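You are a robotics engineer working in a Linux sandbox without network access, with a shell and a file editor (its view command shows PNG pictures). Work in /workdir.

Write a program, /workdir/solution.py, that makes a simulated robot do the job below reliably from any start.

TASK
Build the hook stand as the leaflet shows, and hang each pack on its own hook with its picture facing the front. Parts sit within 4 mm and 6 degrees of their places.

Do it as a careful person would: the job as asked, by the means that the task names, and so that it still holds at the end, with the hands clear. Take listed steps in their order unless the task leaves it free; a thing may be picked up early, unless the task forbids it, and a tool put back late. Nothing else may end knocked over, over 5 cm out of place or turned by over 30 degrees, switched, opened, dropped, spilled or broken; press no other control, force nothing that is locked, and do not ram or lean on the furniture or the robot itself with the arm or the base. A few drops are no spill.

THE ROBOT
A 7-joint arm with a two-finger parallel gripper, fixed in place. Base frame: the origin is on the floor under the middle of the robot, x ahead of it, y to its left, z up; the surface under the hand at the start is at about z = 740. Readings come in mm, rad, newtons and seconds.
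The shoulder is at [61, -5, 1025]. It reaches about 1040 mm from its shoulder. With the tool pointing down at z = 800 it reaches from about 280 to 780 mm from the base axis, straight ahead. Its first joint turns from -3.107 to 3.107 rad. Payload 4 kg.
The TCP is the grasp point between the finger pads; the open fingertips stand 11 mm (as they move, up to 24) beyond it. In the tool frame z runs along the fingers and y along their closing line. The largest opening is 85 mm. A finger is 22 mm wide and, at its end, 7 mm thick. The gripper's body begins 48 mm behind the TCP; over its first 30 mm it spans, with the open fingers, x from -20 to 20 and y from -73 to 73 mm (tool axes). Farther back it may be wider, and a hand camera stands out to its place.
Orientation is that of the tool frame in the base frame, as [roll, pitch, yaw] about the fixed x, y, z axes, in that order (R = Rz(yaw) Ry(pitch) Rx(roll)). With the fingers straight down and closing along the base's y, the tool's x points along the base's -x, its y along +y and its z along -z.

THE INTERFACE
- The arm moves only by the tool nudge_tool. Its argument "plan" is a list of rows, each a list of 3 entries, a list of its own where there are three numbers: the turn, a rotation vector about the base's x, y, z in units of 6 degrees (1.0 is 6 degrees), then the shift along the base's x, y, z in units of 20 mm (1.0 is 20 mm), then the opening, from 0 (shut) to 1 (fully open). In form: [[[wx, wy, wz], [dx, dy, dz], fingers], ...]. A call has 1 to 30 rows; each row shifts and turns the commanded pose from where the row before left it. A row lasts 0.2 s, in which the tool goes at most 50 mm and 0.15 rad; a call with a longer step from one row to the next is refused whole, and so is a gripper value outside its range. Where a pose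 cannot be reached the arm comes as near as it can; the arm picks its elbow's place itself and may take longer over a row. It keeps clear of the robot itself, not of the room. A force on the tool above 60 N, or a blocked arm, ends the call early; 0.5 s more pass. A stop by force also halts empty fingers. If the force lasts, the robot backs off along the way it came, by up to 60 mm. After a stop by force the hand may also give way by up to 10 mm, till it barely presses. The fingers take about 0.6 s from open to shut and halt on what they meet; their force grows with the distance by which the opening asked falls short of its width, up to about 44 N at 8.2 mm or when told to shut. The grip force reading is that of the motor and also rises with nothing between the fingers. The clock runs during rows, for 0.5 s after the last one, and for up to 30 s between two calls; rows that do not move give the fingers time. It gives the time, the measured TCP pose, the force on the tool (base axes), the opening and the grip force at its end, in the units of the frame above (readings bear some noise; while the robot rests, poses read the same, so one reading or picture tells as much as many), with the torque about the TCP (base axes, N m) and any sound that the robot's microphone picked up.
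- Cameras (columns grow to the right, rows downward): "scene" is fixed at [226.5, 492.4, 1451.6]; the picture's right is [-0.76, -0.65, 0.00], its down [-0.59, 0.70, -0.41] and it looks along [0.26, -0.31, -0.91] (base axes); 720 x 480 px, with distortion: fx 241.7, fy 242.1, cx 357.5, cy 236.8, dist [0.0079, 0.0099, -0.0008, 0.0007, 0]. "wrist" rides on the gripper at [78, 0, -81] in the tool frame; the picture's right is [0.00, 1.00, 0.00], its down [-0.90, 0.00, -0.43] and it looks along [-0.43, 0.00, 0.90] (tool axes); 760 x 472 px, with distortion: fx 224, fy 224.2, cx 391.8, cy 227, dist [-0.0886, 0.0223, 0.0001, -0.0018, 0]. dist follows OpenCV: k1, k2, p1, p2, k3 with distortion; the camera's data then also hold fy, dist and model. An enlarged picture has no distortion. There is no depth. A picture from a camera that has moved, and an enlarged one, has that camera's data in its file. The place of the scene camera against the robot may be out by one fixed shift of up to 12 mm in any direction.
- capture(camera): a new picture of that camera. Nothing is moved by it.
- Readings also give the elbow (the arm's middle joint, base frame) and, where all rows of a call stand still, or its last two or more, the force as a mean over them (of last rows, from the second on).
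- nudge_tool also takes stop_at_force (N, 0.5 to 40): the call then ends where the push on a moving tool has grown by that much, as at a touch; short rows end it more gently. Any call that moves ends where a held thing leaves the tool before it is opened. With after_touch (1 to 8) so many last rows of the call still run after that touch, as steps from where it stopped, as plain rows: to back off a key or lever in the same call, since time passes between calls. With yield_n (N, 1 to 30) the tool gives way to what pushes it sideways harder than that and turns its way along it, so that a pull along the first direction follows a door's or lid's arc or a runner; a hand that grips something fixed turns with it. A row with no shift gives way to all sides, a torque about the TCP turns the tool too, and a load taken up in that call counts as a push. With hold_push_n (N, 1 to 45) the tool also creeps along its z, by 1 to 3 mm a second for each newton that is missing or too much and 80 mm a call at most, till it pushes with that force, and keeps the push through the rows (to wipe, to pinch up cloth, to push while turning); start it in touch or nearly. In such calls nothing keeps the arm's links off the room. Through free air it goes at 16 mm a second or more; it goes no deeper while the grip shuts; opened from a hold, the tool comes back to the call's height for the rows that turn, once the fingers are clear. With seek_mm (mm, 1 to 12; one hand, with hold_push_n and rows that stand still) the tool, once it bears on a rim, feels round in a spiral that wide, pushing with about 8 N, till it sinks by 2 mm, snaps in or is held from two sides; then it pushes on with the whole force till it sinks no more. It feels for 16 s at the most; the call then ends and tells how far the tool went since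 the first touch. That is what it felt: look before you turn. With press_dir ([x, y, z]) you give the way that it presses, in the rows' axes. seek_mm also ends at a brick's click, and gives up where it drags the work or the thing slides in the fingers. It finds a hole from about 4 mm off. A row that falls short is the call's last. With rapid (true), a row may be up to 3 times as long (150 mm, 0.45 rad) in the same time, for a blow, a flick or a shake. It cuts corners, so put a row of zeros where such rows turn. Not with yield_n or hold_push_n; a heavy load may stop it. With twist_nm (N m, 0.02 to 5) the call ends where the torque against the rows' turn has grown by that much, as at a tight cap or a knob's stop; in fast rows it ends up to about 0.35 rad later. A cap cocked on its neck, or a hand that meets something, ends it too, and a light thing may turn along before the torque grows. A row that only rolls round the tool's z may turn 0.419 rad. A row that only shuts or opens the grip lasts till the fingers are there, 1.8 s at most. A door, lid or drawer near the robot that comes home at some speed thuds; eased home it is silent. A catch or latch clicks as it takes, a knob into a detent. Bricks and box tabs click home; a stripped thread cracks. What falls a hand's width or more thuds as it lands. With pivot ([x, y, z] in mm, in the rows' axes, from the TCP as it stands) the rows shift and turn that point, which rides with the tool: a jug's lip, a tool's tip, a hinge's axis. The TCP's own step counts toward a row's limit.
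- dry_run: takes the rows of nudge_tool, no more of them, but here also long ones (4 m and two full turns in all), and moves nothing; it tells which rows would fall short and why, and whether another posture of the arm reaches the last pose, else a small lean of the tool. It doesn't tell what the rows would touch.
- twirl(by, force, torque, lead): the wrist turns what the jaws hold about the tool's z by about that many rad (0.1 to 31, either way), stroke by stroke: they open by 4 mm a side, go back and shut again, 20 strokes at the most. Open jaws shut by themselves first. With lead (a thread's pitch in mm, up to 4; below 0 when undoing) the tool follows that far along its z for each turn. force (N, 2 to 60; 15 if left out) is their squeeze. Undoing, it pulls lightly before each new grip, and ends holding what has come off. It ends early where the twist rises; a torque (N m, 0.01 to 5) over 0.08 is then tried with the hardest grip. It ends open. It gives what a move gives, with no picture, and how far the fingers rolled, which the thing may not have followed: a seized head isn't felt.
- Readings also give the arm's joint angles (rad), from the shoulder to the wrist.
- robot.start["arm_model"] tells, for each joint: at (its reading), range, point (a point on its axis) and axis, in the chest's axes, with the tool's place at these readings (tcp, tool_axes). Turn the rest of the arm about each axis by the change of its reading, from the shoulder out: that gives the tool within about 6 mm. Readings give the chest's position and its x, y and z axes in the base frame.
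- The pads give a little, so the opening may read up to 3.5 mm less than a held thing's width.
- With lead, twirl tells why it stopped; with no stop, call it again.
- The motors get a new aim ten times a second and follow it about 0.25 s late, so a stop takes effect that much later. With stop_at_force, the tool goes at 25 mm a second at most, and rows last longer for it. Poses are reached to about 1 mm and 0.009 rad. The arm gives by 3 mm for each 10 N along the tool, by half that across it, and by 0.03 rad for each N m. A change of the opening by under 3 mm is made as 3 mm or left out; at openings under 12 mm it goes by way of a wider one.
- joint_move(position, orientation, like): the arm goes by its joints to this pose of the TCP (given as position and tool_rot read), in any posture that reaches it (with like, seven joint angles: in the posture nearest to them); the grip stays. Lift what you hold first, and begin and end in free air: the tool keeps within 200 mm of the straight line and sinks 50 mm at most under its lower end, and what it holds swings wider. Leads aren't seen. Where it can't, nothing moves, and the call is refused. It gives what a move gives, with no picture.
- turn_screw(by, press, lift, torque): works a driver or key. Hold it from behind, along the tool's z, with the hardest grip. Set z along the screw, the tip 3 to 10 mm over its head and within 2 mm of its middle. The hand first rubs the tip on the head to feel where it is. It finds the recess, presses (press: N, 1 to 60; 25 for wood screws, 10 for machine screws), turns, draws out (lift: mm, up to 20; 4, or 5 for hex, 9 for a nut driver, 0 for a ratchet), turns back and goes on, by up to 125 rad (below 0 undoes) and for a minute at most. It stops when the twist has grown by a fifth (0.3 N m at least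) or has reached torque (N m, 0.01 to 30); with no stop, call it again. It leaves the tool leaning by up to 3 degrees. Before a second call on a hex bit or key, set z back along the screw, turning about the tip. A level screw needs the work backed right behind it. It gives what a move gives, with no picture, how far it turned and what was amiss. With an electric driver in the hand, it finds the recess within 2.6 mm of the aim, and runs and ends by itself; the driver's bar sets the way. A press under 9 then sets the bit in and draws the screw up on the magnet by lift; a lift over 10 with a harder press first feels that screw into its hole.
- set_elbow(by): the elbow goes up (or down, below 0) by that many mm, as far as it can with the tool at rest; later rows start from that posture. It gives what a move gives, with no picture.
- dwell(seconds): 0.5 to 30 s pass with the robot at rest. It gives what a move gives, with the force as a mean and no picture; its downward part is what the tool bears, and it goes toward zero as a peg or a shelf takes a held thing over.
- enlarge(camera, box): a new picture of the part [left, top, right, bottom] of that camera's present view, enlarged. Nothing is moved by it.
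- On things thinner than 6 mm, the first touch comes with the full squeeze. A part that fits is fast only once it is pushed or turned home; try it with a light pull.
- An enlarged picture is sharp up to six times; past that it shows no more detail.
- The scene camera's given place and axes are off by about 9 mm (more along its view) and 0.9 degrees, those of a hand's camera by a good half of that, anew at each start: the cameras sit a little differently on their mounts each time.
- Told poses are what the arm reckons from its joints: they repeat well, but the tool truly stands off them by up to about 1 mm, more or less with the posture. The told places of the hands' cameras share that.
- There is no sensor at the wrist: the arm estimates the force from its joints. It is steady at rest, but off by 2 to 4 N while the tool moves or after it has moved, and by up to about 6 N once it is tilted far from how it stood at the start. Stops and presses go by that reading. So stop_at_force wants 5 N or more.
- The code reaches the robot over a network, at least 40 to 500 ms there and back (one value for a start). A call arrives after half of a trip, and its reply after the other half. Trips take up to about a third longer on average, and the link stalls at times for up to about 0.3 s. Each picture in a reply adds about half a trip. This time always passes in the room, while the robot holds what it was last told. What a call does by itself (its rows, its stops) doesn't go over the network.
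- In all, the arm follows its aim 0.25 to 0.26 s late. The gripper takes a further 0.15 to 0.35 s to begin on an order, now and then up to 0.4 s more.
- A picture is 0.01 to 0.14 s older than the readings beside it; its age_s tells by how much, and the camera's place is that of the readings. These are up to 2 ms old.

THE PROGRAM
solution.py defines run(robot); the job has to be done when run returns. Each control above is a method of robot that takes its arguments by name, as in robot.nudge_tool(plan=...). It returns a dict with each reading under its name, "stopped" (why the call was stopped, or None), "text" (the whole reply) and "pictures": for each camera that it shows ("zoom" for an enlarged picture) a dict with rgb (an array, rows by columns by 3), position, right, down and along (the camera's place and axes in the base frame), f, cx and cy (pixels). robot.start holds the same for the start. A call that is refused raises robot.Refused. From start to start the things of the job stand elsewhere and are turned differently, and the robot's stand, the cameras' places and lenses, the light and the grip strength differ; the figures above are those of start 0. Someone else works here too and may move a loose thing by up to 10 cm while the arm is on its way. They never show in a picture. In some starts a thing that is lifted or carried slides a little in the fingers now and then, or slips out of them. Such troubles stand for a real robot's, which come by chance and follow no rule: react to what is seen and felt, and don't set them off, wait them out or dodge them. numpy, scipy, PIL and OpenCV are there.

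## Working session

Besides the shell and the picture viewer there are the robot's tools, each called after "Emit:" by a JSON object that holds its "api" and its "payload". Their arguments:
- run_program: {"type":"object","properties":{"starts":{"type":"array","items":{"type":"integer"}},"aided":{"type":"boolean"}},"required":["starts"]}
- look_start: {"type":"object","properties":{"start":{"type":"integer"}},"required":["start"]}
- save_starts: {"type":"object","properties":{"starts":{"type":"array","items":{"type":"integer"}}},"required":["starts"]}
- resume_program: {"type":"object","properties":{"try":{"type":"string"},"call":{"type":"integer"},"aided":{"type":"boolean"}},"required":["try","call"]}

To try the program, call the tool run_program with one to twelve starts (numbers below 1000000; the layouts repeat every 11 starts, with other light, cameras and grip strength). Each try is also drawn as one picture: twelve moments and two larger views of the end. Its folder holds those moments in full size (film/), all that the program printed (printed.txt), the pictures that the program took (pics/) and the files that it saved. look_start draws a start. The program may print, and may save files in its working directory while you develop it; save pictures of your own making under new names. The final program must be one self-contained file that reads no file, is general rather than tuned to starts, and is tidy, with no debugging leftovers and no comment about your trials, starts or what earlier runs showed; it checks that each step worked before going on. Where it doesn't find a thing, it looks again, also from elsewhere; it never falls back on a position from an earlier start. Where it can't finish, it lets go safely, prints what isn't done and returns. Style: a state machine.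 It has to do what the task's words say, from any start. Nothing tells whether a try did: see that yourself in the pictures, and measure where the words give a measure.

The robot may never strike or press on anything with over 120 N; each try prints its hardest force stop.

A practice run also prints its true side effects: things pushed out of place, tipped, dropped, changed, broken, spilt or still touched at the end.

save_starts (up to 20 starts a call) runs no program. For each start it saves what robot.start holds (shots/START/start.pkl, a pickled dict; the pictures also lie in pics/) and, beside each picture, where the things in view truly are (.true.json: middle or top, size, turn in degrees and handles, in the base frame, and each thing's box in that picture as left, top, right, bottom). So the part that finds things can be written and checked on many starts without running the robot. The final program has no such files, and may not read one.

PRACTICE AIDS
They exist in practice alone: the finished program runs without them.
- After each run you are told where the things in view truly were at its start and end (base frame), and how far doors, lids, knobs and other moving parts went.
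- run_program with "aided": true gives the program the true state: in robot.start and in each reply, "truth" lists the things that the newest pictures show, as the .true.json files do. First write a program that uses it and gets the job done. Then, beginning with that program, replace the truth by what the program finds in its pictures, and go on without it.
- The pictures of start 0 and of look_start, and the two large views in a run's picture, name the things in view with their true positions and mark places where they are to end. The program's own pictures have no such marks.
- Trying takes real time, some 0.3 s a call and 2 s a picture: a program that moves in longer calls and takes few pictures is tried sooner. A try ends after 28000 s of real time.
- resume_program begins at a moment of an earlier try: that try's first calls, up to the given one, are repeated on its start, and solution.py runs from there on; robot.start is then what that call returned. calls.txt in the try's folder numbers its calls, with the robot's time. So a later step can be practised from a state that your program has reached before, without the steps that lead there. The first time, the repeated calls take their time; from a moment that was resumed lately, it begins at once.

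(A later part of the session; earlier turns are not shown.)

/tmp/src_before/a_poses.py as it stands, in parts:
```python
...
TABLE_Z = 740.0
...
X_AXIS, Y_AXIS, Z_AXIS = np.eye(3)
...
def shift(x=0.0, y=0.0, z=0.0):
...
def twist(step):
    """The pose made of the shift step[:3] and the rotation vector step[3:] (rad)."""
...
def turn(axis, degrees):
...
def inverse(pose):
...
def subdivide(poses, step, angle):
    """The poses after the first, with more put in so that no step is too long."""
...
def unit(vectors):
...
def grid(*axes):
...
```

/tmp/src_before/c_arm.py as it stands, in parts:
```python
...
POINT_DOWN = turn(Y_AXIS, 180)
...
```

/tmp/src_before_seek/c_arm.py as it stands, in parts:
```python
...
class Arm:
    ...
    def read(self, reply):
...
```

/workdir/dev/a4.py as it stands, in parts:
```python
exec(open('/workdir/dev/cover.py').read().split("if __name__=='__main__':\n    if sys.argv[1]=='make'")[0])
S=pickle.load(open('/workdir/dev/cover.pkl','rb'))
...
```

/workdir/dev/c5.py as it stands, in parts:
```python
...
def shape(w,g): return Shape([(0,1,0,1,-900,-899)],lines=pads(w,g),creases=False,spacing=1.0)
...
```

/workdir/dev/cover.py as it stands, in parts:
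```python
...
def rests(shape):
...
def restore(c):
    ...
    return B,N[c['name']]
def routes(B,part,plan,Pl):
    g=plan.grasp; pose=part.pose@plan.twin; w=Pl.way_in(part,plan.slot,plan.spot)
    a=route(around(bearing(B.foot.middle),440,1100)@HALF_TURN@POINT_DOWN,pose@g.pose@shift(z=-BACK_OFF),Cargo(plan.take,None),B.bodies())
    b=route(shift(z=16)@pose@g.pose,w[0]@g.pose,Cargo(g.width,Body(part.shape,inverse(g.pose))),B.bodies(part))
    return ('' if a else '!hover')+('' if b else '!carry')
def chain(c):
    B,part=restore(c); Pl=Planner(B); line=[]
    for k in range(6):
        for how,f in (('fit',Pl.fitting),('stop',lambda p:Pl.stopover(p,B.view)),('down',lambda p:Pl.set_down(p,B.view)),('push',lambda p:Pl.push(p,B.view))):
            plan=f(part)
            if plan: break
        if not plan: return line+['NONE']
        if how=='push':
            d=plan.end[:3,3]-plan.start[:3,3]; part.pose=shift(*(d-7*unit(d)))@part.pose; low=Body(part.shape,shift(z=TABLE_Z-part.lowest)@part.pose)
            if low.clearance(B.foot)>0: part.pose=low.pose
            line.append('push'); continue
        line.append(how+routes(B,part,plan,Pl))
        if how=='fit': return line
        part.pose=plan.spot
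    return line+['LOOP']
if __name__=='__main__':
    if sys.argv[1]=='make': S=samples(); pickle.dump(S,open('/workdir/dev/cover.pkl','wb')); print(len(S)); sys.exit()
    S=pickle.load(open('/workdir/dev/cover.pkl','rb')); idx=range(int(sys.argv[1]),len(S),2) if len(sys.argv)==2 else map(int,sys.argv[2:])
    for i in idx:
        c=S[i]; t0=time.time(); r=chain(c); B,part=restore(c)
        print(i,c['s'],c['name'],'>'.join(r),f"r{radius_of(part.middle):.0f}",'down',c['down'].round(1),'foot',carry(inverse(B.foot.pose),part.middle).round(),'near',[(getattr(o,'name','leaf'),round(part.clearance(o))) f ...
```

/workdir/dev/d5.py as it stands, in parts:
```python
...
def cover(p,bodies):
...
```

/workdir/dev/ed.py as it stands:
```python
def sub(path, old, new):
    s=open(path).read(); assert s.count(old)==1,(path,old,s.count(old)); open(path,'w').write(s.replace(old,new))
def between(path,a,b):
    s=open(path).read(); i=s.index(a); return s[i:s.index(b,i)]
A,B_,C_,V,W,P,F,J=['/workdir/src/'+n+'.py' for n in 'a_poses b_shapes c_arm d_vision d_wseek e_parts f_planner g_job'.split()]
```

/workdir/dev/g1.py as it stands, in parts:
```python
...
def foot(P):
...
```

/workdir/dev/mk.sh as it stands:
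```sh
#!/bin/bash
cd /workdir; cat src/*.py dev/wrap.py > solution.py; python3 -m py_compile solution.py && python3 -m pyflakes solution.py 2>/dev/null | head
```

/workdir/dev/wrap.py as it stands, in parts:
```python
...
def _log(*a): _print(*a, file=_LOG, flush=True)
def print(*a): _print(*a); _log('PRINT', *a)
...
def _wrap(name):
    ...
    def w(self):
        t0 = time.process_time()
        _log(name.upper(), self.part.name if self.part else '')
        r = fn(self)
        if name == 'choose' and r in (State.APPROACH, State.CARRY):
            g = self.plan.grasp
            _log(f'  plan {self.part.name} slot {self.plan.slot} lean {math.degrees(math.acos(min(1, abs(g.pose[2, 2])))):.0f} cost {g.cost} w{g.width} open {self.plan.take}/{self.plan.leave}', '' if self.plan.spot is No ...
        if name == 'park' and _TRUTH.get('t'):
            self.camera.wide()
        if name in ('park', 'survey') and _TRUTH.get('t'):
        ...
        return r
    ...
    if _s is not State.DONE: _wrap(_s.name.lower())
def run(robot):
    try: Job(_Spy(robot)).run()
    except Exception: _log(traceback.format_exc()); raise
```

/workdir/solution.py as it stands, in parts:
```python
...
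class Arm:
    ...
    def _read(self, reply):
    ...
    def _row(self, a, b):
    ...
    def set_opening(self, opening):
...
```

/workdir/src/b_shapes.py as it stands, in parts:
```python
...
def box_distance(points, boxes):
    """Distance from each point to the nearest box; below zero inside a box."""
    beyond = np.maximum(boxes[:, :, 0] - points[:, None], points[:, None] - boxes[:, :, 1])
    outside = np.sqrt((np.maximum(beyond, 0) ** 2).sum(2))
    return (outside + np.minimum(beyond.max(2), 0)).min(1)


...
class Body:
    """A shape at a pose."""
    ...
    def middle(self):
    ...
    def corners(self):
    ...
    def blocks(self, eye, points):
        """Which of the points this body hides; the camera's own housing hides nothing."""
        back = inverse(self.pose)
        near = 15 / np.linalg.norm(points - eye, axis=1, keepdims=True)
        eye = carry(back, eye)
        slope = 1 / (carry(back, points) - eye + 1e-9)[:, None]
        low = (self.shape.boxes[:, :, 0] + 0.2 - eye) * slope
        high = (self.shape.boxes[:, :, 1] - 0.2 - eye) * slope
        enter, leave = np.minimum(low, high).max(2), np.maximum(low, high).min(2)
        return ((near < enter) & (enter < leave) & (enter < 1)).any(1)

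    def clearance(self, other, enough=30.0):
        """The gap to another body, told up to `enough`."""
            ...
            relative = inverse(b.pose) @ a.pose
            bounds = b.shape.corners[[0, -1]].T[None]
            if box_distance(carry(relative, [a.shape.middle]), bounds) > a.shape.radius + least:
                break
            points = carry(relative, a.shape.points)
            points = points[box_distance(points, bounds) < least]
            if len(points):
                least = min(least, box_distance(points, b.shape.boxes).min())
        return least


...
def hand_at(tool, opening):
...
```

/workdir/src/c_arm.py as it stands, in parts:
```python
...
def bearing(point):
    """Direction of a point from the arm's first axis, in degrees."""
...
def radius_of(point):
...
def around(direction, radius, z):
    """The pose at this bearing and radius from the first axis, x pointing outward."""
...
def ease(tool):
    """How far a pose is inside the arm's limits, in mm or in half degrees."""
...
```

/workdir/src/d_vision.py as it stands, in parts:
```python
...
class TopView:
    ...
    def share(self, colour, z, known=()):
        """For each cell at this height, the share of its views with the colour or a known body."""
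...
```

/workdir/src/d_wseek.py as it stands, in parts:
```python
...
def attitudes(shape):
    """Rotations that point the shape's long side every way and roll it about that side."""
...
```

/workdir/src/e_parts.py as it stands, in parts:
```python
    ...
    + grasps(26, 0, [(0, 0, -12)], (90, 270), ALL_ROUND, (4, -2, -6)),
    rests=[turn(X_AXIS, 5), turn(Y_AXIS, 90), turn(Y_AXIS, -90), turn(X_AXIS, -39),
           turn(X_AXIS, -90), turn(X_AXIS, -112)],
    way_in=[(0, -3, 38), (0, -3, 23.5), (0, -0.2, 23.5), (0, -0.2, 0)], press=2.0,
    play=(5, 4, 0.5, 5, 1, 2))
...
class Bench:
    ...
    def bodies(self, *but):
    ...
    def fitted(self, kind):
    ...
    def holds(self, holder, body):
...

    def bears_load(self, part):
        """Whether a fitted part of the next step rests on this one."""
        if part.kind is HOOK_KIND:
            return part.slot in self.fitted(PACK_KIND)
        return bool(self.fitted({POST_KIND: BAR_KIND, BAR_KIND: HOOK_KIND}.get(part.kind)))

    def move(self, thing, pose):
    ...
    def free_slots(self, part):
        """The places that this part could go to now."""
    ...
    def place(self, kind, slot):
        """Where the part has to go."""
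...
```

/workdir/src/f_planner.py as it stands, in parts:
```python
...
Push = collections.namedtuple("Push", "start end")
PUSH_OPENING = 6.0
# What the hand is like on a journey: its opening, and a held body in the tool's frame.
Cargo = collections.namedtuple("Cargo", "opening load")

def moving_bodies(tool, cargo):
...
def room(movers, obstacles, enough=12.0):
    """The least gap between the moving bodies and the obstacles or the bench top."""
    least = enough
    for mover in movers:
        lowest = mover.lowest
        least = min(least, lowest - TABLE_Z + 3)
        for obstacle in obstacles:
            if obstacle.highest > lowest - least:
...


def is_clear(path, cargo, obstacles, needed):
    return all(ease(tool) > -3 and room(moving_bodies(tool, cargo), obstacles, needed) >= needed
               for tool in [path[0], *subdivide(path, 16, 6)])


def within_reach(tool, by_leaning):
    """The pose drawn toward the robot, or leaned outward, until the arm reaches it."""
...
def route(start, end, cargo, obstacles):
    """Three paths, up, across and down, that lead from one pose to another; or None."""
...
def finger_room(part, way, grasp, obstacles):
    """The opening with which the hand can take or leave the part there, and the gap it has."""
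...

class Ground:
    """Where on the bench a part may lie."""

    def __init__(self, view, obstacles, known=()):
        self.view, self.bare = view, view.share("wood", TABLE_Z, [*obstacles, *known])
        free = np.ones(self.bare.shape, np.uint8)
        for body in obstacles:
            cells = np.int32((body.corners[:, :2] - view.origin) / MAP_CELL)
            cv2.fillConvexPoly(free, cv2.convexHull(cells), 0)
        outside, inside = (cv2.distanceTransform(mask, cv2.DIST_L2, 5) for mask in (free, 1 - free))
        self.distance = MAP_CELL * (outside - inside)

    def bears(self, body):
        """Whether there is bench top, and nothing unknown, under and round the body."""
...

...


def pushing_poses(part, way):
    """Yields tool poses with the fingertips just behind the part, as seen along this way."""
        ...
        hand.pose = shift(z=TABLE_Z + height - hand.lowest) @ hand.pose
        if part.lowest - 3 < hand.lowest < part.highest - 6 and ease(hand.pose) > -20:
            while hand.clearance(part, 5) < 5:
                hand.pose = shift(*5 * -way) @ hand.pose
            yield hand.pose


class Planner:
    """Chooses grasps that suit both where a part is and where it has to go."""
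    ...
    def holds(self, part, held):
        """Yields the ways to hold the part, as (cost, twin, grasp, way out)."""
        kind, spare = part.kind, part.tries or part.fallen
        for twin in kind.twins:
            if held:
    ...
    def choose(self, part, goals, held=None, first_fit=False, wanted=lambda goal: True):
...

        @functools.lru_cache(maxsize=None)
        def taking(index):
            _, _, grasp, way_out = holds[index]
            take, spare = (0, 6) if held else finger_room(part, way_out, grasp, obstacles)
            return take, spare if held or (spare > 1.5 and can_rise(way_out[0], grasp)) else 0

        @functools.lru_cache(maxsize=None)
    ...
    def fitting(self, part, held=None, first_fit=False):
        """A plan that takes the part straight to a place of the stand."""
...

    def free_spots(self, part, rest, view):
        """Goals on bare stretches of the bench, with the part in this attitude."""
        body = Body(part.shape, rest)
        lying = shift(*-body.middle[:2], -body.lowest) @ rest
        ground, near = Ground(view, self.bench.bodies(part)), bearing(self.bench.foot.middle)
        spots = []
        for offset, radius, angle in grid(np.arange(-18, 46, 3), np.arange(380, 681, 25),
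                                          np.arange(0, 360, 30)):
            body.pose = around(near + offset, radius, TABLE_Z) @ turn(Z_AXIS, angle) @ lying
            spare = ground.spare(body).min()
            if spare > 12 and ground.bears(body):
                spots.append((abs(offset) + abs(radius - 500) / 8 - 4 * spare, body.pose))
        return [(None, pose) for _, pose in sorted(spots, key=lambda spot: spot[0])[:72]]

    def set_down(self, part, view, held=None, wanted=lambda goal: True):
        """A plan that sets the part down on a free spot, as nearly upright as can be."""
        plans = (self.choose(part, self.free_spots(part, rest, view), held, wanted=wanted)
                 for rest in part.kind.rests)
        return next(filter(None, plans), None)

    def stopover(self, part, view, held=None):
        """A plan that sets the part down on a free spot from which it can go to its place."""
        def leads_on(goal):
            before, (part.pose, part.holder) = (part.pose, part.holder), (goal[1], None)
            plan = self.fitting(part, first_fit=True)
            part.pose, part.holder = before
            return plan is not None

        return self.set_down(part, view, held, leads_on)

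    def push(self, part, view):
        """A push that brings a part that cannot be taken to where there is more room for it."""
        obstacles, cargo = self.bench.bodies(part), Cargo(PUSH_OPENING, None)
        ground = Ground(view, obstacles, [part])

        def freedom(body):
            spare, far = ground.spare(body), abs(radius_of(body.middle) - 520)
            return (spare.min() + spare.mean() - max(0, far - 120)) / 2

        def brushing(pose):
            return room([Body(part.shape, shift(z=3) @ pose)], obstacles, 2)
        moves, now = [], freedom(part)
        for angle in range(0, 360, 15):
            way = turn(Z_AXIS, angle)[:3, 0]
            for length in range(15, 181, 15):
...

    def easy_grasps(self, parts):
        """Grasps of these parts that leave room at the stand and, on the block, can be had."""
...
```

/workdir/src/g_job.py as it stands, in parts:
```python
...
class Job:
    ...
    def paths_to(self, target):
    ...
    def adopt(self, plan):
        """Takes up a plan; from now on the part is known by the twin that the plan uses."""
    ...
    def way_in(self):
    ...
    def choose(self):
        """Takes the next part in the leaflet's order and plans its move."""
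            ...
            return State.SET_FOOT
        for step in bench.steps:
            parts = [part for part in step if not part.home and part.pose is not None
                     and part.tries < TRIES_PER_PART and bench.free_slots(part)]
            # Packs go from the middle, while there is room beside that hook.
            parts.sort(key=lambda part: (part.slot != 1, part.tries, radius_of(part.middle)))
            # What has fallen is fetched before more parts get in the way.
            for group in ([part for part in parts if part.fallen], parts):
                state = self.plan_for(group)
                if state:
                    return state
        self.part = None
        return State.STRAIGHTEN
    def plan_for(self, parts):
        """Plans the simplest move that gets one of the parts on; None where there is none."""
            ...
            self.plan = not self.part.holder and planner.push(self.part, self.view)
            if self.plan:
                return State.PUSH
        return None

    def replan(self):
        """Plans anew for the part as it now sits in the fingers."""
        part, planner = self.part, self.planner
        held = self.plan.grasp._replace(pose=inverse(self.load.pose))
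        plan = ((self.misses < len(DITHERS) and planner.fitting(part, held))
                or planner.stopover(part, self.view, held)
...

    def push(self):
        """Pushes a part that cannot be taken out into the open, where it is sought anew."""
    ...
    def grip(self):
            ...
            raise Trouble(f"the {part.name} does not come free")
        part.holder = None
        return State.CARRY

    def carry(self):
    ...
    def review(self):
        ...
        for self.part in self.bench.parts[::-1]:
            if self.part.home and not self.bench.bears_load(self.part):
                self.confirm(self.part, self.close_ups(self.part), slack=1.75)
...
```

```bash
cd /workdir && export OMP_NUM_THREADS=1 && cat > /tmp/e.py <<'EOF'
exec(open('/workdir/dev/ed.py').read())
sub(P,"""    rests=[turn(X_AXIS, 5), turn(Y_AXIS, 90), turn(Y_AXIS, -90), turn(X_AXIS, -39),
           turn(X_AXIS, -90), turn(X_AXIS, -112)],
""","""    rests=[turn(X_AXIS, 5), turn(Y_AXIS, 90), turn(Y_AXIS, -90),
           *(turn(X_AXIS, angle) for angle in (-39, -90, -112, 160))],
""")
sub(F,'''class Ground:
    """Where on the bench a part may lie."""

    def __init__(self, view, obstacles, known=()):
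        self.view, self.bare = view, view.share("wood", TABLE_Z, [*obstacles, *known])
        free = np.ones(self.bare.shape, np.uint8)
        for body in obstacles:
            cells = np.int32((body.corners[:, :2] - view.origin) / MAP_CELL)
            cv2.fillConvexPoly(free, cv2.convexHull(cells), 0)
        outside, inside = (cv2.distanceTransform(mask, cv2.DIST_L2, 5) for mask in (free, 1 - free))
        self.distance = MAP_CELL * (outside - inside)
''','''def lying(shape, rest):
    """The pose of a body in this attitude on the bench top, with its middle over the origin."""
    body = Body(shape, rest)
    return shift(*-body.middle[:2], TABLE_Z - body.lowest) @ rest


@contextlib.contextmanager
def supposing(part, pose):
    """Lets the part lie at this pose for the time being."""
    before, (part.pose, part.holder) = (part.pose, part.holder), (pose, None)
    yield
    part.pose, part.holder = before


class Ground:
    """Where on the bench a part may lie; the hand needs more room beside tall things."""

    def __init__(self, view, obstacles, known=()):
        self.view, self.bare = view, view.share("wood", TABLE_Z, [*obstacles, *known])
        tall = [body for body in obstacles if body.highest > TABLE_Z + 120]
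        self.distance = np.minimum(self._distance(obstacles), self._distance(tall) / 3)

    def _distance(self, bodies):
        free = np.ones(self.bare.shape, np.uint8)
        for body in bodies:
            cells = np.int32((body.corners[:, :2] - self.view.origin) / MAP_CELL)
            cv2.fillConvexPoly(free, cv2.convexHull(cells), 0)
        outside, inside = (cv2.distanceTransform(mask, cv2.DIST_L2, 5) for mask in (free, 1 - free))
        return MAP_CELL * (np.minimum(outside, 100) - inside)
''')
a=open(F).read()
i=a.index('    def free_spots(self'); j=a.index('    def push(self')
a=a[:i]+'''    def free_spots(self, part, rest, view):
        """Goals on bare stretches of the bench, with the part in this attitude."""
        ground, near = Ground(view, self.bench.bodies(part)), bearing(self.bench.foot.middle)
        flat, spots = lying(part.shape, rest), []
        for offset, radius, angle in grid(np.arange(-18, 46, 3), np.arange(380, 681, 25),
                                          np.arange(0, 360, 30)):
            body = Body(part.shape, around(near + offset, radius, 0) @ turn(Z_AXIS, angle) @ flat)
            spare = ground.spare(body).min()
            if spare > 12 and ground.bears(body):
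                spots.append((abs(offset) + abs(radius - 500) / 8 - 4 * spare, body.pose))
        return [(None, pose) for _, pose in sorted(spots, key=lambda spot: spot[0])[:72]]

    def stopover(self, part, view, held=None):
        """A plan that sets the part down on a free spot from which it can go to its place."""
        def leads_on(goal):
            with supposing(part, goal[1]):
                return self.fitting(part, first_fit=True) is not None

        plans = (self.choose(part, self.free_spots(part, rest, view), held, wanted=leads_on)
                 for rest in part.kind.rests if self.bench.free_slots(part))
        return next(filter(None, plans), None)

    def can_right(self, part, rests, goal):
        """Whether the part could be taken from this goal and be left in one of these attitudes."""
        def suits(grasp, rest):
            hand = hand_at(lying(part.shape, rest) @ grasp.pose, grasp.width + 8)
            return hand.pose[2, 2] < -0.47 and hand.lowest > TABLE_Z + 2

        with supposing(part, goal[1]):
            return not rests or any(
                any(suits(grasp, rest) for rest in rests)
                and finger_room(part, way_out, grasp, self.bench.bodies(part))[1] > 3
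                for _, _, grasp, way_out in self.holds(part, None))

    def set_down(self, part, view, held=None):
        """A plan that sets the part down on a free spot, as nearly upright as can be."""
        for rank, rest in enumerate(part.kind.rests):
            better = () if held else part.kind.rests[:rank]
            plan = self.choose(part, self.free_spots(part, rest, view), held,
                               wanted=functools.partial(self.can_right, part, better))
            if plan:
                return plan
        return None

'''+a[j:]
open(F,'w').write(a)
sub(F,"""        kind, spare = part.kind, part.tries or part.fallen
""","""        kind, spare = part.kind, part.tries or part.fallen
""")
sub(F,'''        @functools.lru_cache(maxsize=None)
        def starts(angle):
            return [tool for tool in pushing_poses(part, turn(Z_AXIS, angle)[:3, 0])
                    if ease(tool) > 3
                    and is_clear([tool, tool @ shift(z=-BACK_OFF)], cargo, [part, *obstacles], 2)]
''','''        @functools.lru_cache(maxsize=None)
        def starts(angle):
            free = (tool for tool in pushing_poses(part, turn(Z_AXIS, angle)[:3, 0])
                    if is_clear([tool, tool @ shift(z=-BACK_OFF)], cargo, [*obstacles, part], 2))
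            return list(itertools.islice(free, 12))
''')
sub(F,"""        for angle in range(0, 360, 15):
            way = turn""","""        for angle in range(0, 360, 20):
            way = turn""")
sub(F,'''def is_clear(path, cargo, obstacles, needed):
    return all(ease(tool) > -3 and room(moving_bodies(tool, cargo), obstacles, needed) >= needed
               for tool in [path[0], *subdivide(path, 16, 6)])
''','''def is_clear(path, cargo, obstacles, needed):
    def free(tools):
        return all(ease(tool) > -3 and room(moving_bodies(tool, cargo), obstacles, needed) >= needed
                   for tool in tools)
    return free(path[:1]) and free(subdivide(path, 16, 6))
''')
sub(F,'''        if part.lowest - 3 < hand.lowest < part.highest - 6 and ease(hand.pose) > -20:
            while hand.clearance(part, 5) < 5:
                hand.pose = shift(*5 * -way) @ hand.pose
            yield hand.pose
''','''        if part.lowest - 3 < hand.lowest < part.highest - 6 and ease(hand.pose) > 0:
            while (apart := hand.clearance(part, 5)) < 5:
                hand.pose = shift(*max(3, 5 - apart) * -way) @ hand.pose
            yield hand.pose
''')
sub(F,'''    def easy_grasps(self, parts):''','''    def making_room(self, part, view):
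        """The part to set aside so that this one may be reached, and the plan for that."""
        bench = self.bench
        others = [other for other in bench.parts if other is not part and other.pose is not None]
        for other in sorted(others, key=lambda other: part.clearance(other, NEIGHBOURHOOD)):
            if part.clearance(other, NEIGHBOURHOOD) == NEIGHBOURHOOD:
                break
            while bench.borne_by(other):
                other = bench.borne_by(other)[0]
            plan = self.set_down(other, view)
            if plan:
                return other, plan
        return None

    def easy_grasps(self, parts):''')
sub(F,"""PUSH_OPENING = 6.0
""","""PUSH_OPENING = 6.0
NEIGHBOURHOOD = 150.0  # parts within this distance may keep the hand from a fallen one
""")
sub(P,'''    def bears_load(self, part):
        """Whether a fitted part of the next step rests on this one."""
        if part.kind is HOOK_KIND:
            return part.slot in self.fitted(PACK_KIND)
        return bool(self.fitted({POST_KIND: BAR_KIND, BAR_KIND: HOOK_KIND}.get(part.kind)))
''','''    def borne_by(self, part):
        """The parts of the next step that rest on this one."""
        kind = {POST_KIND: BAR_KIND, BAR_KIND: HOOK_KIND, HOOK_KIND: PACK_KIND}.get(part.kind)
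        return [other for other in self.parts
                if other.kind is kind and other.holder is part.holder is self.foot
                and (kind is not PACK_KIND or other.slot == part.slot)]
''')
sub(J,"not self.bench.bears_load(self.part)","not self.bench.borne_by(self.part)")
sub(J,'''        for step in bench.steps:
            parts = [part for part in step if not part.home and part.pose is not None
                     and part.tries < TRIES_PER_PART and bench.free_slots(part)]
            # Packs go from the middle, while there is room beside that hook.
            parts.sort(key=lambda part: (part.slot != 1, part.tries, radius_of(part.middle)))
            # What has fallen is fetched before more parts get in the way.
            for group in ([part for part in parts if part.fallen], parts):
                state = self.plan_for(group)
                if state:
                    return state
''','''        due = [part for part in bench.parts
               if not part.home and part.pose is not None and part.tries < TRIES_PER_PART]
        # Packs go from the middle, while there is room beside that hook.
        due.sort(key=lambda part: (part.slot != 1, part.tries, radius_of(part.middle)))
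        # What has fallen is fetched before more parts get in the way.
        groups = [[part] for part in due if part.fallen]
        groups += [[part for part in due if part in step and bench.free_slots(part)]
                   for step in bench.steps]
        for group in groups:
            state = self.plan_for(group)
            if state:
                return state
''')
sub(J,'''            if self.plan:
                return State.PUSH
        return None
''','''            if self.plan:
                return State.PUSH
        for part in parts:
            aside = planner.making_room(part, self.view)
            if aside:
                part.tries, part.fallen, self.part = part.tries + 1, True, aside[0]
                return self.adopt(aside[1])
        return None
''')
sub(J,"""        part.holder = None
        return State.CARRY
""","""        part.holder, part.home, part.fallen = None, False, False
        part.tries = max(part.tries, 1) if self.plan.slot is None else part.tries
        return State.CARRY
""")
EOF
python3 /tmp/e.py; grep -n "fallen" src/*.py
```

```text
src/d_wseek.py:3:# ---------------------------------------------------------------------- fallen things
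src/e_parts.py:37:    spare_grasps: list = ()  # for a part that has fallen over
src/e_parts.py:110:    fallen: it was lost once and had to be sought.
src/e_parts.py:116:        self.tries, self.fallen = 0, False
src/f_planner.py:15:NEIGHBOURHOOD = 150.0  # parts within this distance may keep the hand from a fallen one
src/f_planner.py:205:        kind, spare = part.kind, part.tries or part.fallen
src/g_job.py:388:        part.pose, part.fallen = best.pose, True
src/g_job.py:439:        # What has fallen is fetched before more parts get in the way.
src/g_job.py:440:        groups = [[part] for part in due if part.fallen]
src/g_job.py:471:                part.tries, part.fallen, self.part = part.tries + 1, True, aside[0]
src/g_job.py:528:        part.holder, part.home, part.fallen = None, False, False
```

```bash
cd /workdir && export OMP_NUM_THREADS=1 && cat > /tmp/e.py <<'EOF'
exec(open('/workdir/dev/ed.py').read())
a=open(F).read()
i=a.index('    def making_room(self'); j=a.index('    def easy_grasps(self')
a=a[:i]+'''    def making_room(self, part, view):
        """The part to set aside so that the hand may get at this one, and the plan for that."""
        def leeway(other):
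            return part.clearance(other, 200) - 0.9 * (other.highest - part.lowest)

        bench = self.bench
        near = [other for other in bench.bodies(part) if other in bench.parts and leeway(other) < 10]
        for other in sorted(near, key=leeway):
            while bench.borne_by(other):
                other = min(bench.borne_by(other), key=leeway)
            plan = other is not part and self.set_down(other, view)
            if plan:
                return other, plan
        return None

'''+a[j:]
open(F,'w').write(a)
sub(F,"""NEIGHBOURHOOD = 150.0  # parts within this distance may keep the hand from a fallen one
""","")
sub(F,"kind, spare = part.kind, part.tries or part.fallen","kind, spare = part.kind, part.tries or abs(part.pose[2, 2]) < 0.98")
sub(F,'''    """Where on the bench a part may lie; the hand needs more room beside tall things."""''','''    """Where on the bench a part may lie; it keeps farther from tall and from urgent things."""''')
sub(F,'''        tall = [body for body in obstacles if body.highest > TABLE_Z + 120]
        self.distance = np.minimum(self._distance(obstacles), self._distance(tall) / 3)
''','''        shunned = [body for body in obstacles
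                   if body.highest > TABLE_Z + 120 or getattr(body, "urgent", False)]
        self.distance = np.minimum(self._distance(obstacles), self._distance(shunned) / 3)
''')
sub(P,"    fallen: it was lost once and had to be sought.\n","    urgent: it has fallen or is hemmed in, and is fetched before more parts get in the way.\n")
sub(P,"self.tries, self.fallen = 0, False","self.tries, self.urgent = 0, False")
sub(J,"part.pose, part.fallen = best.pose, True","part.pose, part.urgent = best.pose, True")
sub(J,"""        # What has fallen is fetched before more parts get in the way.
        groups = [[part] for part in due if part.fallen]
""","""        groups = [[part] for part in due if part.urgent]
""")
sub(J,"part.tries, part.fallen, self.part","part.tries, part.urgent, self.part")
sub(J,"""        part.holder, part.home, part.fallen = None, False, False
        part.tries = max(part.tries, 1) if self.plan.slot is None else part.tries
""","""        part.holder, part.home, part.urgent = None, False, False
""")
c=open('/workdir/dev/cover.py').read()
i=c.index('def routes('); j=c.index("if __name__=='__main__':\n    if sys.argv[1]=='make'")
c=c[:i]+'''def routes(B,part,plan,Pl):
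    g=plan.grasp; w=Pl.way_in(part,plan.slot,plan.spot); out=B.way_out(part)[0]@plan.twin; pose=part.pose@plan.twin
    a=route(around(bearing(B.foot.middle),440,1100)@HALF_TURN@POINT_DOWN,pose@g.pose@shift(z=-BACK_OFF),Cargo(plan.take,None),B.bodies())
    b=route(out@g.pose,w[0]@g.pose,Cargo(g.width,Body(part.shape,inverse(g.pose))),B.bodies(part))
    return ('' if a else '!hover')+('' if b else '!carry')
def chain(c):
    B,lost=restore(c); line=[]
    for t in B.things: t.urgent=t is lost
    job=Job.__new__(Job); job.bench=B; job.planner=Pl=Planner(B); job.view=B.view; job.load=None; B.foot.tries=9
    wanted=[p for p in B.parts if p.home]+[lost]
    for k in range(24):
        if all(p.home for p in wanted): return line
        state=job.choose(); part=job.part; plan=job.plan if part else None; tag='' if part is lost or not part else part.name[:2]+':'
        if state is State.STRAIGHTEN: return line+['NONE']
        if state is State.PUSH:
            d=plan.end[:3,3]-plan.start[:3,3]; part.pose=shift(*(d-7*unit(d)))@part.pose; low=Body(part.shape,shift(z=TABLE_Z-part.lowest)@part.pose)
            if low.clearance(B.foot)>0: part.pose=low.pose
            part.tries+=1; line.append(tag+'push'); continue
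        part.pose=part.pose@inverse(plan.twin)
        line.append(tag+('fit' if plan.slot is not None else 'down')+routes(B,part,plan,Pl))
        part.urgent=False; part.pose=Pl.way_in(part,plan.slot,plan.spot)[-1]; part.home=plan.slot is not None; part.holder=B.foot if part.home else None
        if part.home: part.slot=plan.slot
        if part.kind is HOOK_KIND and abs(part.pose[2,1]+0.927)<0.01: part.pose=part.pose@turn(X_AXIS,22); part.pose=shift(z=TABLE_Z-part.lowest)@part.pose; line.append('topple')
    return line+['LOOP']
'''+c[j:]
open('/workdir/dev/cover.py','w').write(c)
EOF
python3 /tmp/e.py; (timeout 570 python3 dev/cover.py 0 115 5 94 10 12 44 65 69 19 111  > /tmp/c0.txt &  timeout 570 python3 dev/cover.py 0 26 42 47 78 92 96 97 102 104 117 > /tmp/c1.txt; wait); cut -c1-220 /tmp/c0.txt /tmp/c1.txt
```

```text
115 4 crossbar down>down>fit r639 down [-0. -1. -0.] foot [  66. -197.   12.] near [] 9s
5 0 post 2 down>fit r543 down [-1. -0. -0.] foot [87. 41. 18.] near [('foot', 0)] 12s
94 3 hook 2 push>down>ho:fit>down>fit r507 down [ 1.  -0.1  0. ] foot [-53. 130.  11.] near [] 17s
10 0 hook 3 push>push>push>cr:down>po:down>push>push>pu:down>down>po:fit>cr:fit>ho:fit>ho:fit>down>down>topple>down>fit r561 down [-0.  -0.3  0.9] foot [-114.   -5.   17.] near [('foot', 0)] 151s
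12 0 hook 2 push>down>ho:fit>down>topple>down>fit r454 down [ 0.  -0.3  0.9] foot [158. -44.   7.] near [('foot', 17), ('hook block', 9)] 61s
44 1 hook 1 push>push>down>down>topple>down>fit r618 down [ 0.  -0.3  0.9] foot [-2.  1. 17.] near [('foot', 0)] 90s
65 2 hook 3 down>ho:fit>ho:fit>down>topple>down>fit r550 down [ 0.  -0.3  0.9] foot [156. -55.   7.] near [('foot', 18)] 42s
69 2 hook 1 down>down>topple>down>fit r579 down [ 0.  -0.3  0.9] foot [ 70. -17.  17.] near [('foot', 0)] 29s
19 0 green pack ho:down>push>ho:down>ho:down>cr:down>down>cr:fit>ho:fit>ho:fit>ho:fit>bl:fit>pu:fit>down>fit r599 down [-0. -1. -0.] foot [-8. 79. 11.] near [('foot', 0)] 115s
26 0 purple pack push>gr:down>push>ho:down>push>bl:down>push>ho:down>push>ho:down>cr:down>down>cr:fit>ho:fit>ho:fit>ho:fit>gr:fit>bl:fit>fit r547 down [-0. -1. -0.] foot [17. 32. 21.] near [('foot', 0), ('green pack', 14
```

```bash
cd /workdir && export OMP_NUM_THREADS=1 && cut -c200-300 /tmp/c1.txt; cat > /tmp/t.py <<'EOF'
exec(open('/workdir/dev/cover.py').read().split("if __name__=='__main__':\n    if sys.argv[1]=='make'")[0])
S=pickle.load(open('/workdir/dev/cover.pkl','rb'))
import cProfile,pstats
B,part=restore(S[42]); Pl=Planner(B)
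for f in (lambda:Pl.fitting(part),lambda:Pl.stopover(part,B.view),lambda:Pl.set_down(part,B.view)):
    t0=time.time(); print(bool(f()),time.time()-t0)
pr=cProfile.Profile(); pr.enable(); p=Pl.push(part,B.view); pr.disable()
print(p and (carry(inverse(B.foot.pose),[p.start[:3,3],p.end[:3,3]])))
pstats.Stats(pr).sort_stats('cumtime').print_stats(14)
EOF
python3 /tmp/t.py | cut -c1-150
```

```text
0), ('green pack', 14)] 477s
False 0.13373947143554688
False 4.185312986373901
False 4.000067949295044
[[ 14.05 -14.92  36.12]
 [ 80.79 -20.76  36.12]]
         5062400 function calls (5062188 primitive calls) in 51.513 seconds

   Ordered by: cumulative time
   List reduced from 221 to 14 due to restriction <14>

   ncalls  tottime  percall  cumtime  percall filename:lineno(function)
        1    0.009    0.009   51.513   51.513 all:1552(push)
    52854    1.871    0.000   46.863    0.001 all:212(clearance)
       11    0.000    0.000   44.204    4.019 all:1574(starts)
       63    0.041    0.001   44.203    0.702 all:1576(<genexpr>)
   225099   13.657    0.000   41.692    0.000 all:114(box_distance)
     2514    0.524    0.000   30.792    0.012 all:1426(pushing_poses)
   812517   27.672    0.000   27.672    0.000 {method 'reduce' of 'numpy.ufunc' objects}
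     2790    0.023    0.000   19.990    0.007 all:1288(is_clear)
3578/3366    0.012    0.000   19.575    0.006 {built-in method builtins.all}
     3132    0.036    0.000   19.296    0.006 all:1289(free)
     7784    0.052    0.000   19.248    0.002 all:1290(<genexpr>)
   265057    0.167    0.000   18.973    0.000 {method 'max' of 'numpy.ndarray' objects}
     4822    0.088    0.000   18.664    0.004 all:1274(room)
```

```bash
cd /workdir && export OMP_NUM_THREADS=1 && cat > /tmp/e.py <<'EOF'
exec(open('/workdir/dev/ed.py').read())
sub(B_,'''    beyond = np.maximum(boxes[:, :, 0] - points[:, None], points[:, None] - boxes[:, :, 1])
    outside = np.sqrt((np.maximum(beyond, 0) ** 2).sum(2))
    return (outside + np.minimum(beyond.max(2), 0)).min(1)
''','''    (low, high), points = boxes.T[..., None].copy(), points.T[:, None].copy()
    beyond = np.maximum(low - points, points - high)
    outside = np.sqrt((np.maximum(beyond, 0) ** 2).sum(0))
    return (outside + np.minimum(beyond.max(0), 0)).min(0)
''')
sub(B_,'''        near = 15 / np.linalg.norm(points - eye, axis=1, keepdims=True)
        eye = carry(back, eye)
        slope = 1 / (carry(back, points) - eye + 1e-9)[:, None]
        low = (self.shape.boxes[:, :, 0] + 0.2 - eye) * slope
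        high = (self.shape.boxes[:, :, 1] - 0.2 - eye) * slope
        enter, leave = np.minimum(low, high).max(2), np.maximum(low, high).min(2)
        return ((near < enter) & (enter < leave) & (enter < 1)).any(1)
''','''        near = 15 / np.linalg.norm(points - eye, axis=1)
        eye = carry(back, eye)
        slope = 1 / (carry(back, points) - eye + 1e-9).T[:, None].copy()
        low, high = (self.shape.boxes + [0.2, -0.2] - eye[:, None]).T[..., None].copy() * slope
        enter, leave = np.minimum(low, high).max(0), np.maximum(low, high).min(0)
        return ((near < enter) & (enter < leave) & (enter < 1)).any(0)
''')
sub(B_,'''            bounds = b.shape.corners[[0, -1]].T[None]
            if box_distance(carry(relative, [a.shape.middle]), bounds) > a.shape.radius + least:
                break
            points = carry(relative, a.shape.points)
            points = points[box_distance(points, bounds) < least]
            if len(points):
                least = min(least, box_distance(points, b.shape.boxes).min())
''','''            corners, boxes = carry(relative, a.shape.corners), b.shape.boxes
            boxes = boxes[((boxes[..., 0] < corners.max(0) + abs(least))
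                           & (boxes[..., 1] > corners.min(0) - abs(least))).all(1)]
            if not len(boxes):
                break
            bounds = np.dstack([boxes[..., 0].min(0), boxes[..., 1].max(0)])
            points = carry(relative, a.shape.points)
            points = points[box_distance(points, bounds) < least]
            if len(points):
                least = min(least, box_distance(points, boxes).min())
''')
EOF
cat src/*.py > /tmp/old_all.py; python3 /tmp/e.py; cat > /tmp/t2.py <<'EOF'
exec(open('/workdir/dev/lib.py').read())
O={'__name__':'o'}; import types; m=types.ModuleType('o'); sys.modules['o']=m; exec(open('/tmp/old_all.py').read(),m.__dict__); O=m.__dict__
rng=np.random.default_rng(0); bad=0; T=[0,0,0,0]
for k in range(1500):
    n1,n2=rng.choice(['FOOT','POST','BAR','HOOK','PACK','BLOCK','LEAFLET','hand'],2); P=[twist([*rng.normal(size=3)*60,*rng.normal(size=3)]) for _ in range(2)]
    res=[]
    for j,G in enumerate((O,globals())):
        a,b=(G['hand_at'](p,30) if n=='hand' else G['Body'](G[n],p) for n,p in zip((n1,n2),P))
        t0=time.time(); c=a.clearance(b,12); T[j]+=time.time()-t0
        pts=carry(b.pose,b.shape.points); t0=time.time(); bl=a.blocks(np.array([200,30,100.]),pts); T[j+2]+=time.time()-t0; res.append((c,bl))
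    if abs(res[0][0]-res[1][0])>1e-6 or (res[0][1]!=res[1][1]).any(): bad+=1; print(n1,n2,res[0][0],res[1][0])
print(bad,T)
EOF
python3 /tmp/t2.py | tail -8; python3 /tmp/t.py | cut -c1-150 | head -24
```

```text
BAR LEAFLET -5.971899682726999 -5.975055453716934
LEAFLET LEAFLET -5.9117841207672654 -5.931954730786913
BAR LEAFLET 8.710003231250063 7.022032048056801
LEAFLET BLOCK -5.949027516887465 -5.974442590632407
LEAFLET LEAFLET -5.582303059495771 -5.873398736839448
LEAFLET BLOCK -5.988688051038409 -5.993391856712822
PACK HOOK 0.7344061474465384 12
27 [1.0842034816741943, 0.4183158874511719, 2.567902088165283, 0.43526530265808105]
False 0.10167241096496582
False 3.889899969100952
False 3.879221200942993
[[ 14.05 -14.92  36.12]
 [ 80.79 -20.76  36.12]]
         6247208 function calls (6246996 primitive calls) in 15.002 seconds

   Ordered by: cumulative time
   List reduced from 221 to 14 due to restriction <14>

   ncalls  tottime  percall  cumtime  percall filename:lineno(function)
        1    0.007    0.007   15.002   15.002 all:1555(push)
       11    0.000    0.000   11.659    1.060 all:1577(starts)
       63    0.023    0.000   11.658    0.185 all:1579(<genexpr>)
    53098    2.176    0.000   11.415    0.000 all:212(clearance)
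     2514    0.317    0.000    7.871    0.003 all:1429(pushing_poses)
     2790    0.013    0.000    6.628    0.002 all:1291(is_clear)
3578/3366    0.007    0.000    6.258    0.002 {built-in method builtins.all}
     3132    0.023    0.000    5.974    0.002 all:1292(free)
     7838    0.031    0.000    5.945    0.001 all:1293(<genexpr>)
     4862    0.061    0.000    5.512    0.001 all:1277(room)
   107820    3.134    0.000    4.701    0.000 all:114(box_distance)
   838625    1.971    0.000    1.971    0.000 {method 'reduce' of 'numpy.ufunc' objects}
   153577    1.689    0.000    1.734    0.000 all:59(carry)
```

```bash
cd /workdir && export OMP_NUM_THREADS=1 && cat > /tmp/e.py <<'EOF'
exec(open('/workdir/dev/ed.py').read())
sub(B_,'''            if not len(boxes):
                break
''','''            if not len(boxes):
                continue
''')
sub(B_,'''        least = enough
        for a, b in ((self, other), (other, self)):
''','''        least = enough
        if math.dist(self.middle, other.middle) > self.shape.radius + other.shape.radius + least:
            return least
        for a, b in ((self, other), (other, self)):
''')
EOF
python3 /tmp/e.py; python3 /tmp/t2.py | grep -v LEAFLET| tail -8; python3 dev/t7.py | cut -c1-330
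```

```text
23 [0.9688951969146729, 0.3898651599884033, 2.3480327129364014, 0.36667299270629883]
0 | po0 l-0 c0 o22/22 e79/67 | po1 l-0 c0 o22/22 e89/83 | cr0 l-0 c0 o22/22 e17/73 | ho0 l-10 c10 o22/22 e46/50 | ho1 l-0 c0 o22/22 e30/73 | ho2 l-0 c0 o22/22 e42/76 | gr1 l-0 c0 o22/22 e51/67 | bl0 l-0 c15 o22/22 e39/68 | pu2 l-0 c15 o22/22 e42/66  3.3
1 DRAG 48/0 | po0 l10 c13 o22/22 e84/28 | po1 l10 c13 o22/22 e38/85 | cr0 l-0 c0 o22/22 e34/24 | ho1 l-0 c0 o22/22 e53/23 | ho2 l-0 c0 o22/22 e68/21 | ho0 l10 c13 o22/22 e48/25 | gr1 l20 c26 o22/8 e18/17 | pu2 l-0 c15 o22/22 e63/67 | bl0 l-0 c15 o22/22 e54/65  2.2
2 | po0 l10 c13 o22/22 e62/41 | po1 l20 c26 o22/22 e71/32 | cr0 l-0 c0 o22/22 e33/39 | ho0 l-0 c0 o22/22 e62/28 | ho1 l-0 c0 o22/22 e78/39 | ho2 l-0 c0 o22/22 e71/42 | pu2 l10 c13 o22/22 e57/49 | bl0 l-0 c0 o22/22 e20/73 | gr_SPOT l-50 c65 o8/22 e26/47 | gr1 l-0 c15 o22/22 e51/73  5.8
3 DRAG 18/0 | po0 l-0 c0 o22/22 e60/62 | po1 l10 c13 o22/22 e69/59 | cr0 l-0 c0 o22/22 e32/62 | ho0 l-0 c0 o22/22 e47/59 | ho1 l-0 c0 o22/22 e61/62 | ho2 l-0 c0 o22/22 e77/62 | pu2 l-0 c0 o22/22 e54/27 | bl0 l-0 c0 o22/22 e67/18 | gr_SPOT l-0 c0 o22/22 e66/35 | gr1 l-0 c15 o22/22 e41/23  2.8
4 | po0 l10 c13 o22/22 e83/30 | po1 l10 c13 o22/22 e37/49 | cr0 l-0 c0 o22/22 e47/60 | ho2 l-0 c0 o22/22 e53/77 | ho1 l-0 c0 o22/22 e68/59 | ho0 l10 c13 o22/22 e48/65 | gr1 l10 c13 o22/22 e67/57 | pu2 l-30 c30 o22/8 e28/43 | bl_SPOT l-30 c30 o22/22 e31/33 | bl0 l-0 c15 o22/22 e62/7  3.3
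5 | po1 l-0 c0 o22/22 e89/66 | po0 l-10 c10 o22/22 e88/21 | cr0 l-0 c0 o22/22 e32/25 | ho2 l-0 c0 o22/22 e30/55 | ho1 l-0 c0 o22/22 e41/24 | ho0 l-10 c10 o22/22 e24/25 | gr1 l-0 c0 o22/22 e19/37 | bl0 l-0 c15 o22/22 e59/29 | pu2 l-0 c15 o22/22 e43/77  1.8
6 | po1 l-0 c0 o22/22 e85/60 | po0 l-10 c10 o22/22 e46/38 | cr0 l-0 c0 o22/22 e33/28 | ho1 l-0 c0 o22/22 e38/28 | ho2 l-0 c0 o22/22 e52/46 | ho0 l10 c13 o22/22 e31/29 | gr1 l-10 c10 o22/22 e63/25 | bl0 l-0 c15 o22/22 e74/28 | pu2 l-0 c15 o22/22 e63/75  1.7
7 DRAG 24/0 | po0 l-0 c0 o22/22 e70/56 | po1 l10 c13 o22/22 e79/70 | cr0 l-0 c0 o22/22 e45/65 | ho0 l-0 c0 o22/22 e45/58 | ho1 l-0 c0 o22/22 e59/64 | ho2 l-0 c0 o22/22 e75/67 | pu2 l-0 c0 o22/22 e21/48 | bl0 l-0 c0 o22/22 e54/19 | gr_SPOT l-10 c10 o22/22 e27/73 | gr1 l-0 c15 o22/22 e46/33  3.0
8 | po0 l-0 c0 o22/22 e81/78 | po1 l10 c13 o22/22 e87/72 | cr0 l-0 c0 o22/22 e56/66 | ho0 l-0 c0 o22/22 e40/70 | ho1 l-0 c0 o22/22 e54/65 | ho2 l-0 c0 o22/22 e70/56 | pu2 l-0 c0 o22/22 e32/18 | bl0 l-10 c10 o22/22 e29/6 | gr_SPOT l-30 c30 o22/22 e34/50 | gr1 l-0 c15 o22/22 e35/38  5.1
9 DRAG 42/0 | po1 l-0 c0 o22/22 e52/24 | po0 l-20 c20 o22/22 e40/42 | cr0 l-20 c35 o22/22 e77/28 | ho2 l-10 c10 o22/22 e24/23 | ho1 l-10 c10 o22/22 e35/14 | ho0 l-20 c20 o22/22 e17/19 | gr1 l-20 c20 o22/8 e5/30 | pu2 l-0 c15 o22/22 e59/59 | bl0 l-20 c35 o22/14 e16/42  2.2
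10 | po0 l-0 c0 o22/22 e87/52 | po1 l-0 c0 o22/22 e93/73 | cr0 l-0 c0 o22/22 e23/64 | ho0 l-0 c0 o22/22 e24/57 | ho1 l-0 c0 o22/22 e36/63 | ho2 l-0 c0 o22/22 e49/66 | gr1 l-0 c0 o22/22 e65/74 | pu2 l-0 c15 o22/22 e41/73 | bl0 l-0 c15 o22/22 e56/79  1.8
```

```bash
cd /workdir && export OMP_NUM_THREADS=1 && python3 - <<'EOF'
w=open('dev/wrap.py').read()
w=w.replace('''def run(robot):
    try:''','''_FORCED = __FORCED__
_DROPS = {}
_travel = Job.travel
def _t(self, target, watch=False):
    if self.load and watch and self.part.name in _DROPS and self.plan.slot is not None:
        share = _DROPS.pop(self.part.name); paths = self.paths_to(target)
        if paths:
            path = subdivide([self.arm.aim] + paths[0][1:] + paths[1][1:] + paths[2][1:], 35, 7.5); k = max(1, int(len(path) * share))
            a = self.arm; ask = a.opening; rows = []; chunk = [a.aim] + path[:k + 2]
            for i, (p, q) in enumerate(zip(chunk, chunk[1:])):
                a.opening = ask if i < k - 1 else self.plan.grasp.width + 8; rows.append(a._row(p, q))
            rows += [a._row(chunk[-1], chunk[-1])] * 4
            if len(rows) > 30: self.robot.nudge_tool(plan=rows[:-30][:30])
            a._read(self.robot.nudge_tool(plan=rows[-30:])); a.aim = a.pose.copy(); a.set_opening(ask)
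            print(f'FORCED {self.part.name} at {share:.2f} from {carry(a.pose @ self.load.pose, self.part.shape.middle)}'); self.go([])
    return _travel(self, target, watch)
Job.travel = _t
def run(robot):
    rng = np.random.default_rng(int(abs(robot.start['position'][1]) * 10 + robot.start['pictures']['wrist']['rgb'][::50, ::50].sum()))
    for names in [('post 1', 'post 2'), ('crossbar',), ('hook 1', 'hook 2', 'hook 3'), ('blue pack', 'green pack', 'purple pack')]:
        if rng.uniform() < _FORCED: _DROPS[names[rng.integers(len(names))]] = rng.uniform(0.05, 0.95)
    try:''')
w=w.replace("        if name == 'choose' and r in (State.APPROACH, State.CARRY):","        if name == 'choose' and r is State.PUSH: _log('  plan push slot None', self.part.name, self.plan.start[:3, 3], self.plan.end[:3, 3], self.plan.start[:3, 2])\n        if name == 'choose' and r in (State.APPROACH, State.CARRY):")
open('dev/wrap.py','w').write(w)
open('dev/mk.sh','w').write('''#!/bin/bash
cd /workdir; cat src/*.py dev/wrap.py | sed "s/__FORCED__/${1:-0}/" > solution.py; python3 -m py_compile solution.py; awk 'length>100{print FILENAME": "FNR}' src/*.py
''')
EOF
bash dev/mk.sh 1; grep -n swivel src/*.py dev/wrap.py; cp -r src /tmp/src_cov; (nohup python3 dev/cover.py 0 > /tmp/cov0.txt 2>&1 &) ; sleep 2
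```

```text
src/f_planner.py: 345
```

```bash
cd /workdir && python3 - <<'EOF'
exec(open('/workdir/dev/ed.py').read())
sub(F,"""        near = [other for other in bench.bodies(part) if other in bench.parts and leeway(other) < 10]
""","""        near = [body for body in bench.bodies(part) if body in bench.parts and leeway(body) < 10]
""")
EOF
bash dev/mk.sh 1
```

```text
(no output)
```

Emit:
{"api": "run_program", "payload": {"starts": [41,39], "aided": true}}

```text
start 41: the program ran to its end; ended at 1070 s after 413 calls; force stops 0; side effects: none; picture: runs/030_start41/film.png
truly, at the start (base frame, mm): stand foot middle [297.0, 571.0, 761.0], turned 138.0 degrees; square post middle [558.0, 448.0, 823.0], turned -53.0 degrees; square post middle [520.0, 419.0, 823.0], turned -53.0 degrees; crossbar middle [143.0, 537.0, 752.0], turned 140.0 degrees; loop hook middle [471.0, 398.0, 771.0], turned -143.0 degrees; bag clip pack middle [139.0, 727.0, 792.0], turned -30.0 degrees; loop hook middle [424.0, 363.0, 771.0], turned -143.0 degrees; jar label pack middle [186.0, 759.0, 792.0], turned -134.0 degrees; loop hook middle [378.0, 329.0, 771.0], turned -143.0 degrees; drying sachet pack middle [101.0, 686.0, 792.0], turned -64.0 degrees
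truly, at the end (base frame, mm): stand foot middle [297.0, 571.0, 761.0], turned 138.0 degrees; square post middle [188.0, 622.0, 827.0], turned -42.0 degrees; square post middle [360.0, 469.0, 827.0], turned -132.0 degrees; crossbar middle [275.0, 546.0, 895.0], turned 138.0 degrees; loop hook middle [348.0, 521.0, 887.0], turned 138.0 degrees; bag clip pack middle [351.0, 525.0, 836.0], turned 138.0 degrees; loop hook middle [296.0, 568.0, 887.0], turned 138.0 degrees; jar label pack middle [297.0, 572.0, 836.0], turned 139.0 degrees; loop hook middle [242.0, 616.0, 887.0], turned 138.0 degrees; drying sachet pack middle [242.0, 618.0, 836.0], turned 138.0 degrees
truly, parts that move: yellow mailer right inner wall turns from 90 (shut) to 0 (open) degrees: 0 at the start, 0 to 0 on the way, 0 at the end; yellow mailer right wall top turns from 90 (shut) to 0 (open) degrees: 0 at the start, 0 to 0 on the way, 0 at the end; yellow mailer right outer wall turns from 90 (shut) to 0 (open) degrees: 0 at the start, 0 to 0 on the way, 0 at the end; yellow mailer right back ear turns from 90 (shut) to 0 (open) degrees: 0 at the start, 0 to 0 on the way, 0 at the end; yellow mailer right lid wing turns from 90 (shut) to 0 (open) degrees: 0 at the start, 0 to 0 on the way, 0 at the end
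FORCED post 2 at 0.39 from [ 416.1  547.4 1010.1]
CARRY: the post 2 has left the fingers
FORCED crossbar at 0.26 from [143.  537.7 893.5]
CARRY: the crossbar has left the fingers
FORCED hook 1 at 0.65 from [399.9 491.2 950.7]
CARRY: the hook 1 has left the fingers
FORCED blue pack at 0.26 from [193.  688.3 989. ]
CARRY: the blue pack has left the fingers
The stand is complete.

start 39: the program ran to its end; ended at 3071 s after 804 calls; force stops 0; side effects: none; picture: runs/030_start39/film.png
truly, at the start (base frame, mm): stand foot middle [434.0, 487.0, 761.0], turned -58.0 degrees; square post middle [633.0, 326.0, 823.0], turned -59.0 degrees; square post middle [592.0, 301.0, 823.0], turned -59.0 degrees; crossbar middle [197.0, 435.0, 752.0], turned -30.0 degrees; loop hook middle [540.0, 286.0, 771.0], turned -149.0 degrees; bag clip pack middle [238.0, 580.0, 792.0], turned 52.0 degrees; loop hook middle [491.0, 256.0, 771.0], turned -149.0 degrees; jar label pack middle [316.0, 626.0, 792.0], turned -90.0 degrees; loop hook middle [441.0, 226.0, 771.0], turned -149.0 degrees; drying sachet pack middle [189.0, 640.0, 792.0], turned -32.0 degrees; hook block middle [537.0, 267.0, 762.0], turned -149.0 degrees
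truly, at the end (base frame, mm): stand foot middle [434.0, 487.0, 761.0], turned -58.0 degrees; square post middle [524.0, 407.0, 827.0], turned 32.0 degrees; square post middle [403.0, 603.0, 827.0], turned -148.0 degrees; crossbar middle [463.0, 506.0, 895.0], turned -58.0 degrees; loop hook middle [475.0, 428.0, 888.0], turned -58.0 degrees; bag clip pack middle [238.0, 580.0, 792.0], turned 52.0 degrees; loop hook middle [436.0, 490.0, 888.0], turned -58.0 degrees; jar label pack middle [436.0, 487.0, 837.0], turned -58.0 degrees; loop hook middle [550.0, 346.0, 778.0], turned 85.0 degrees; drying sachet pack middle [472.0, 427.0, 837.0], turned -59.0 degrees
truly, parts that move: yellow mailer right inner wall turns from 90 (shut) to 0 (open) degrees: 0 at the start, 0 to 0 on the way, 0 at the end; yellow mailer right wall top turns from 90 (shut) to 0 (open) degrees: 0 at the start, 0 to 0 on the way, 0 at the end; yellow mailer right back ear turns from 90 (shut) to 0 (open) degrees: 0 at the start, 0 to 0 on the way, 0 at the end; yellow mailer right lid wing turns from 90 (shut) to 0 (open) degrees: 0 at the start, 0 to 0 on the way, 0 at the end; yellow mailer right outer wall turns from 90 (shut) to 0 (open) degrees: 0 at the start, 0 to 0 on the way, 0 at the end
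FORCED post 1 at 0.21 from [ 582.3  315.5 1010.2]
CARRY: the post 1 has left the fingers
FORCED crossbar at 0.37 from [260.  475.4 954.3]
CARRY: the crossbar has left the fingers
FORCED hook 3 at 0.65 from [473.3 355.7 956.8]
CARRY: the hook 3 has left the fingers
FORCED purple pack at 0.17 from [189.4 637.1 955.2]
CARRY: the purple pack has left the fingers
Not in place: hook 3, blue pack
```

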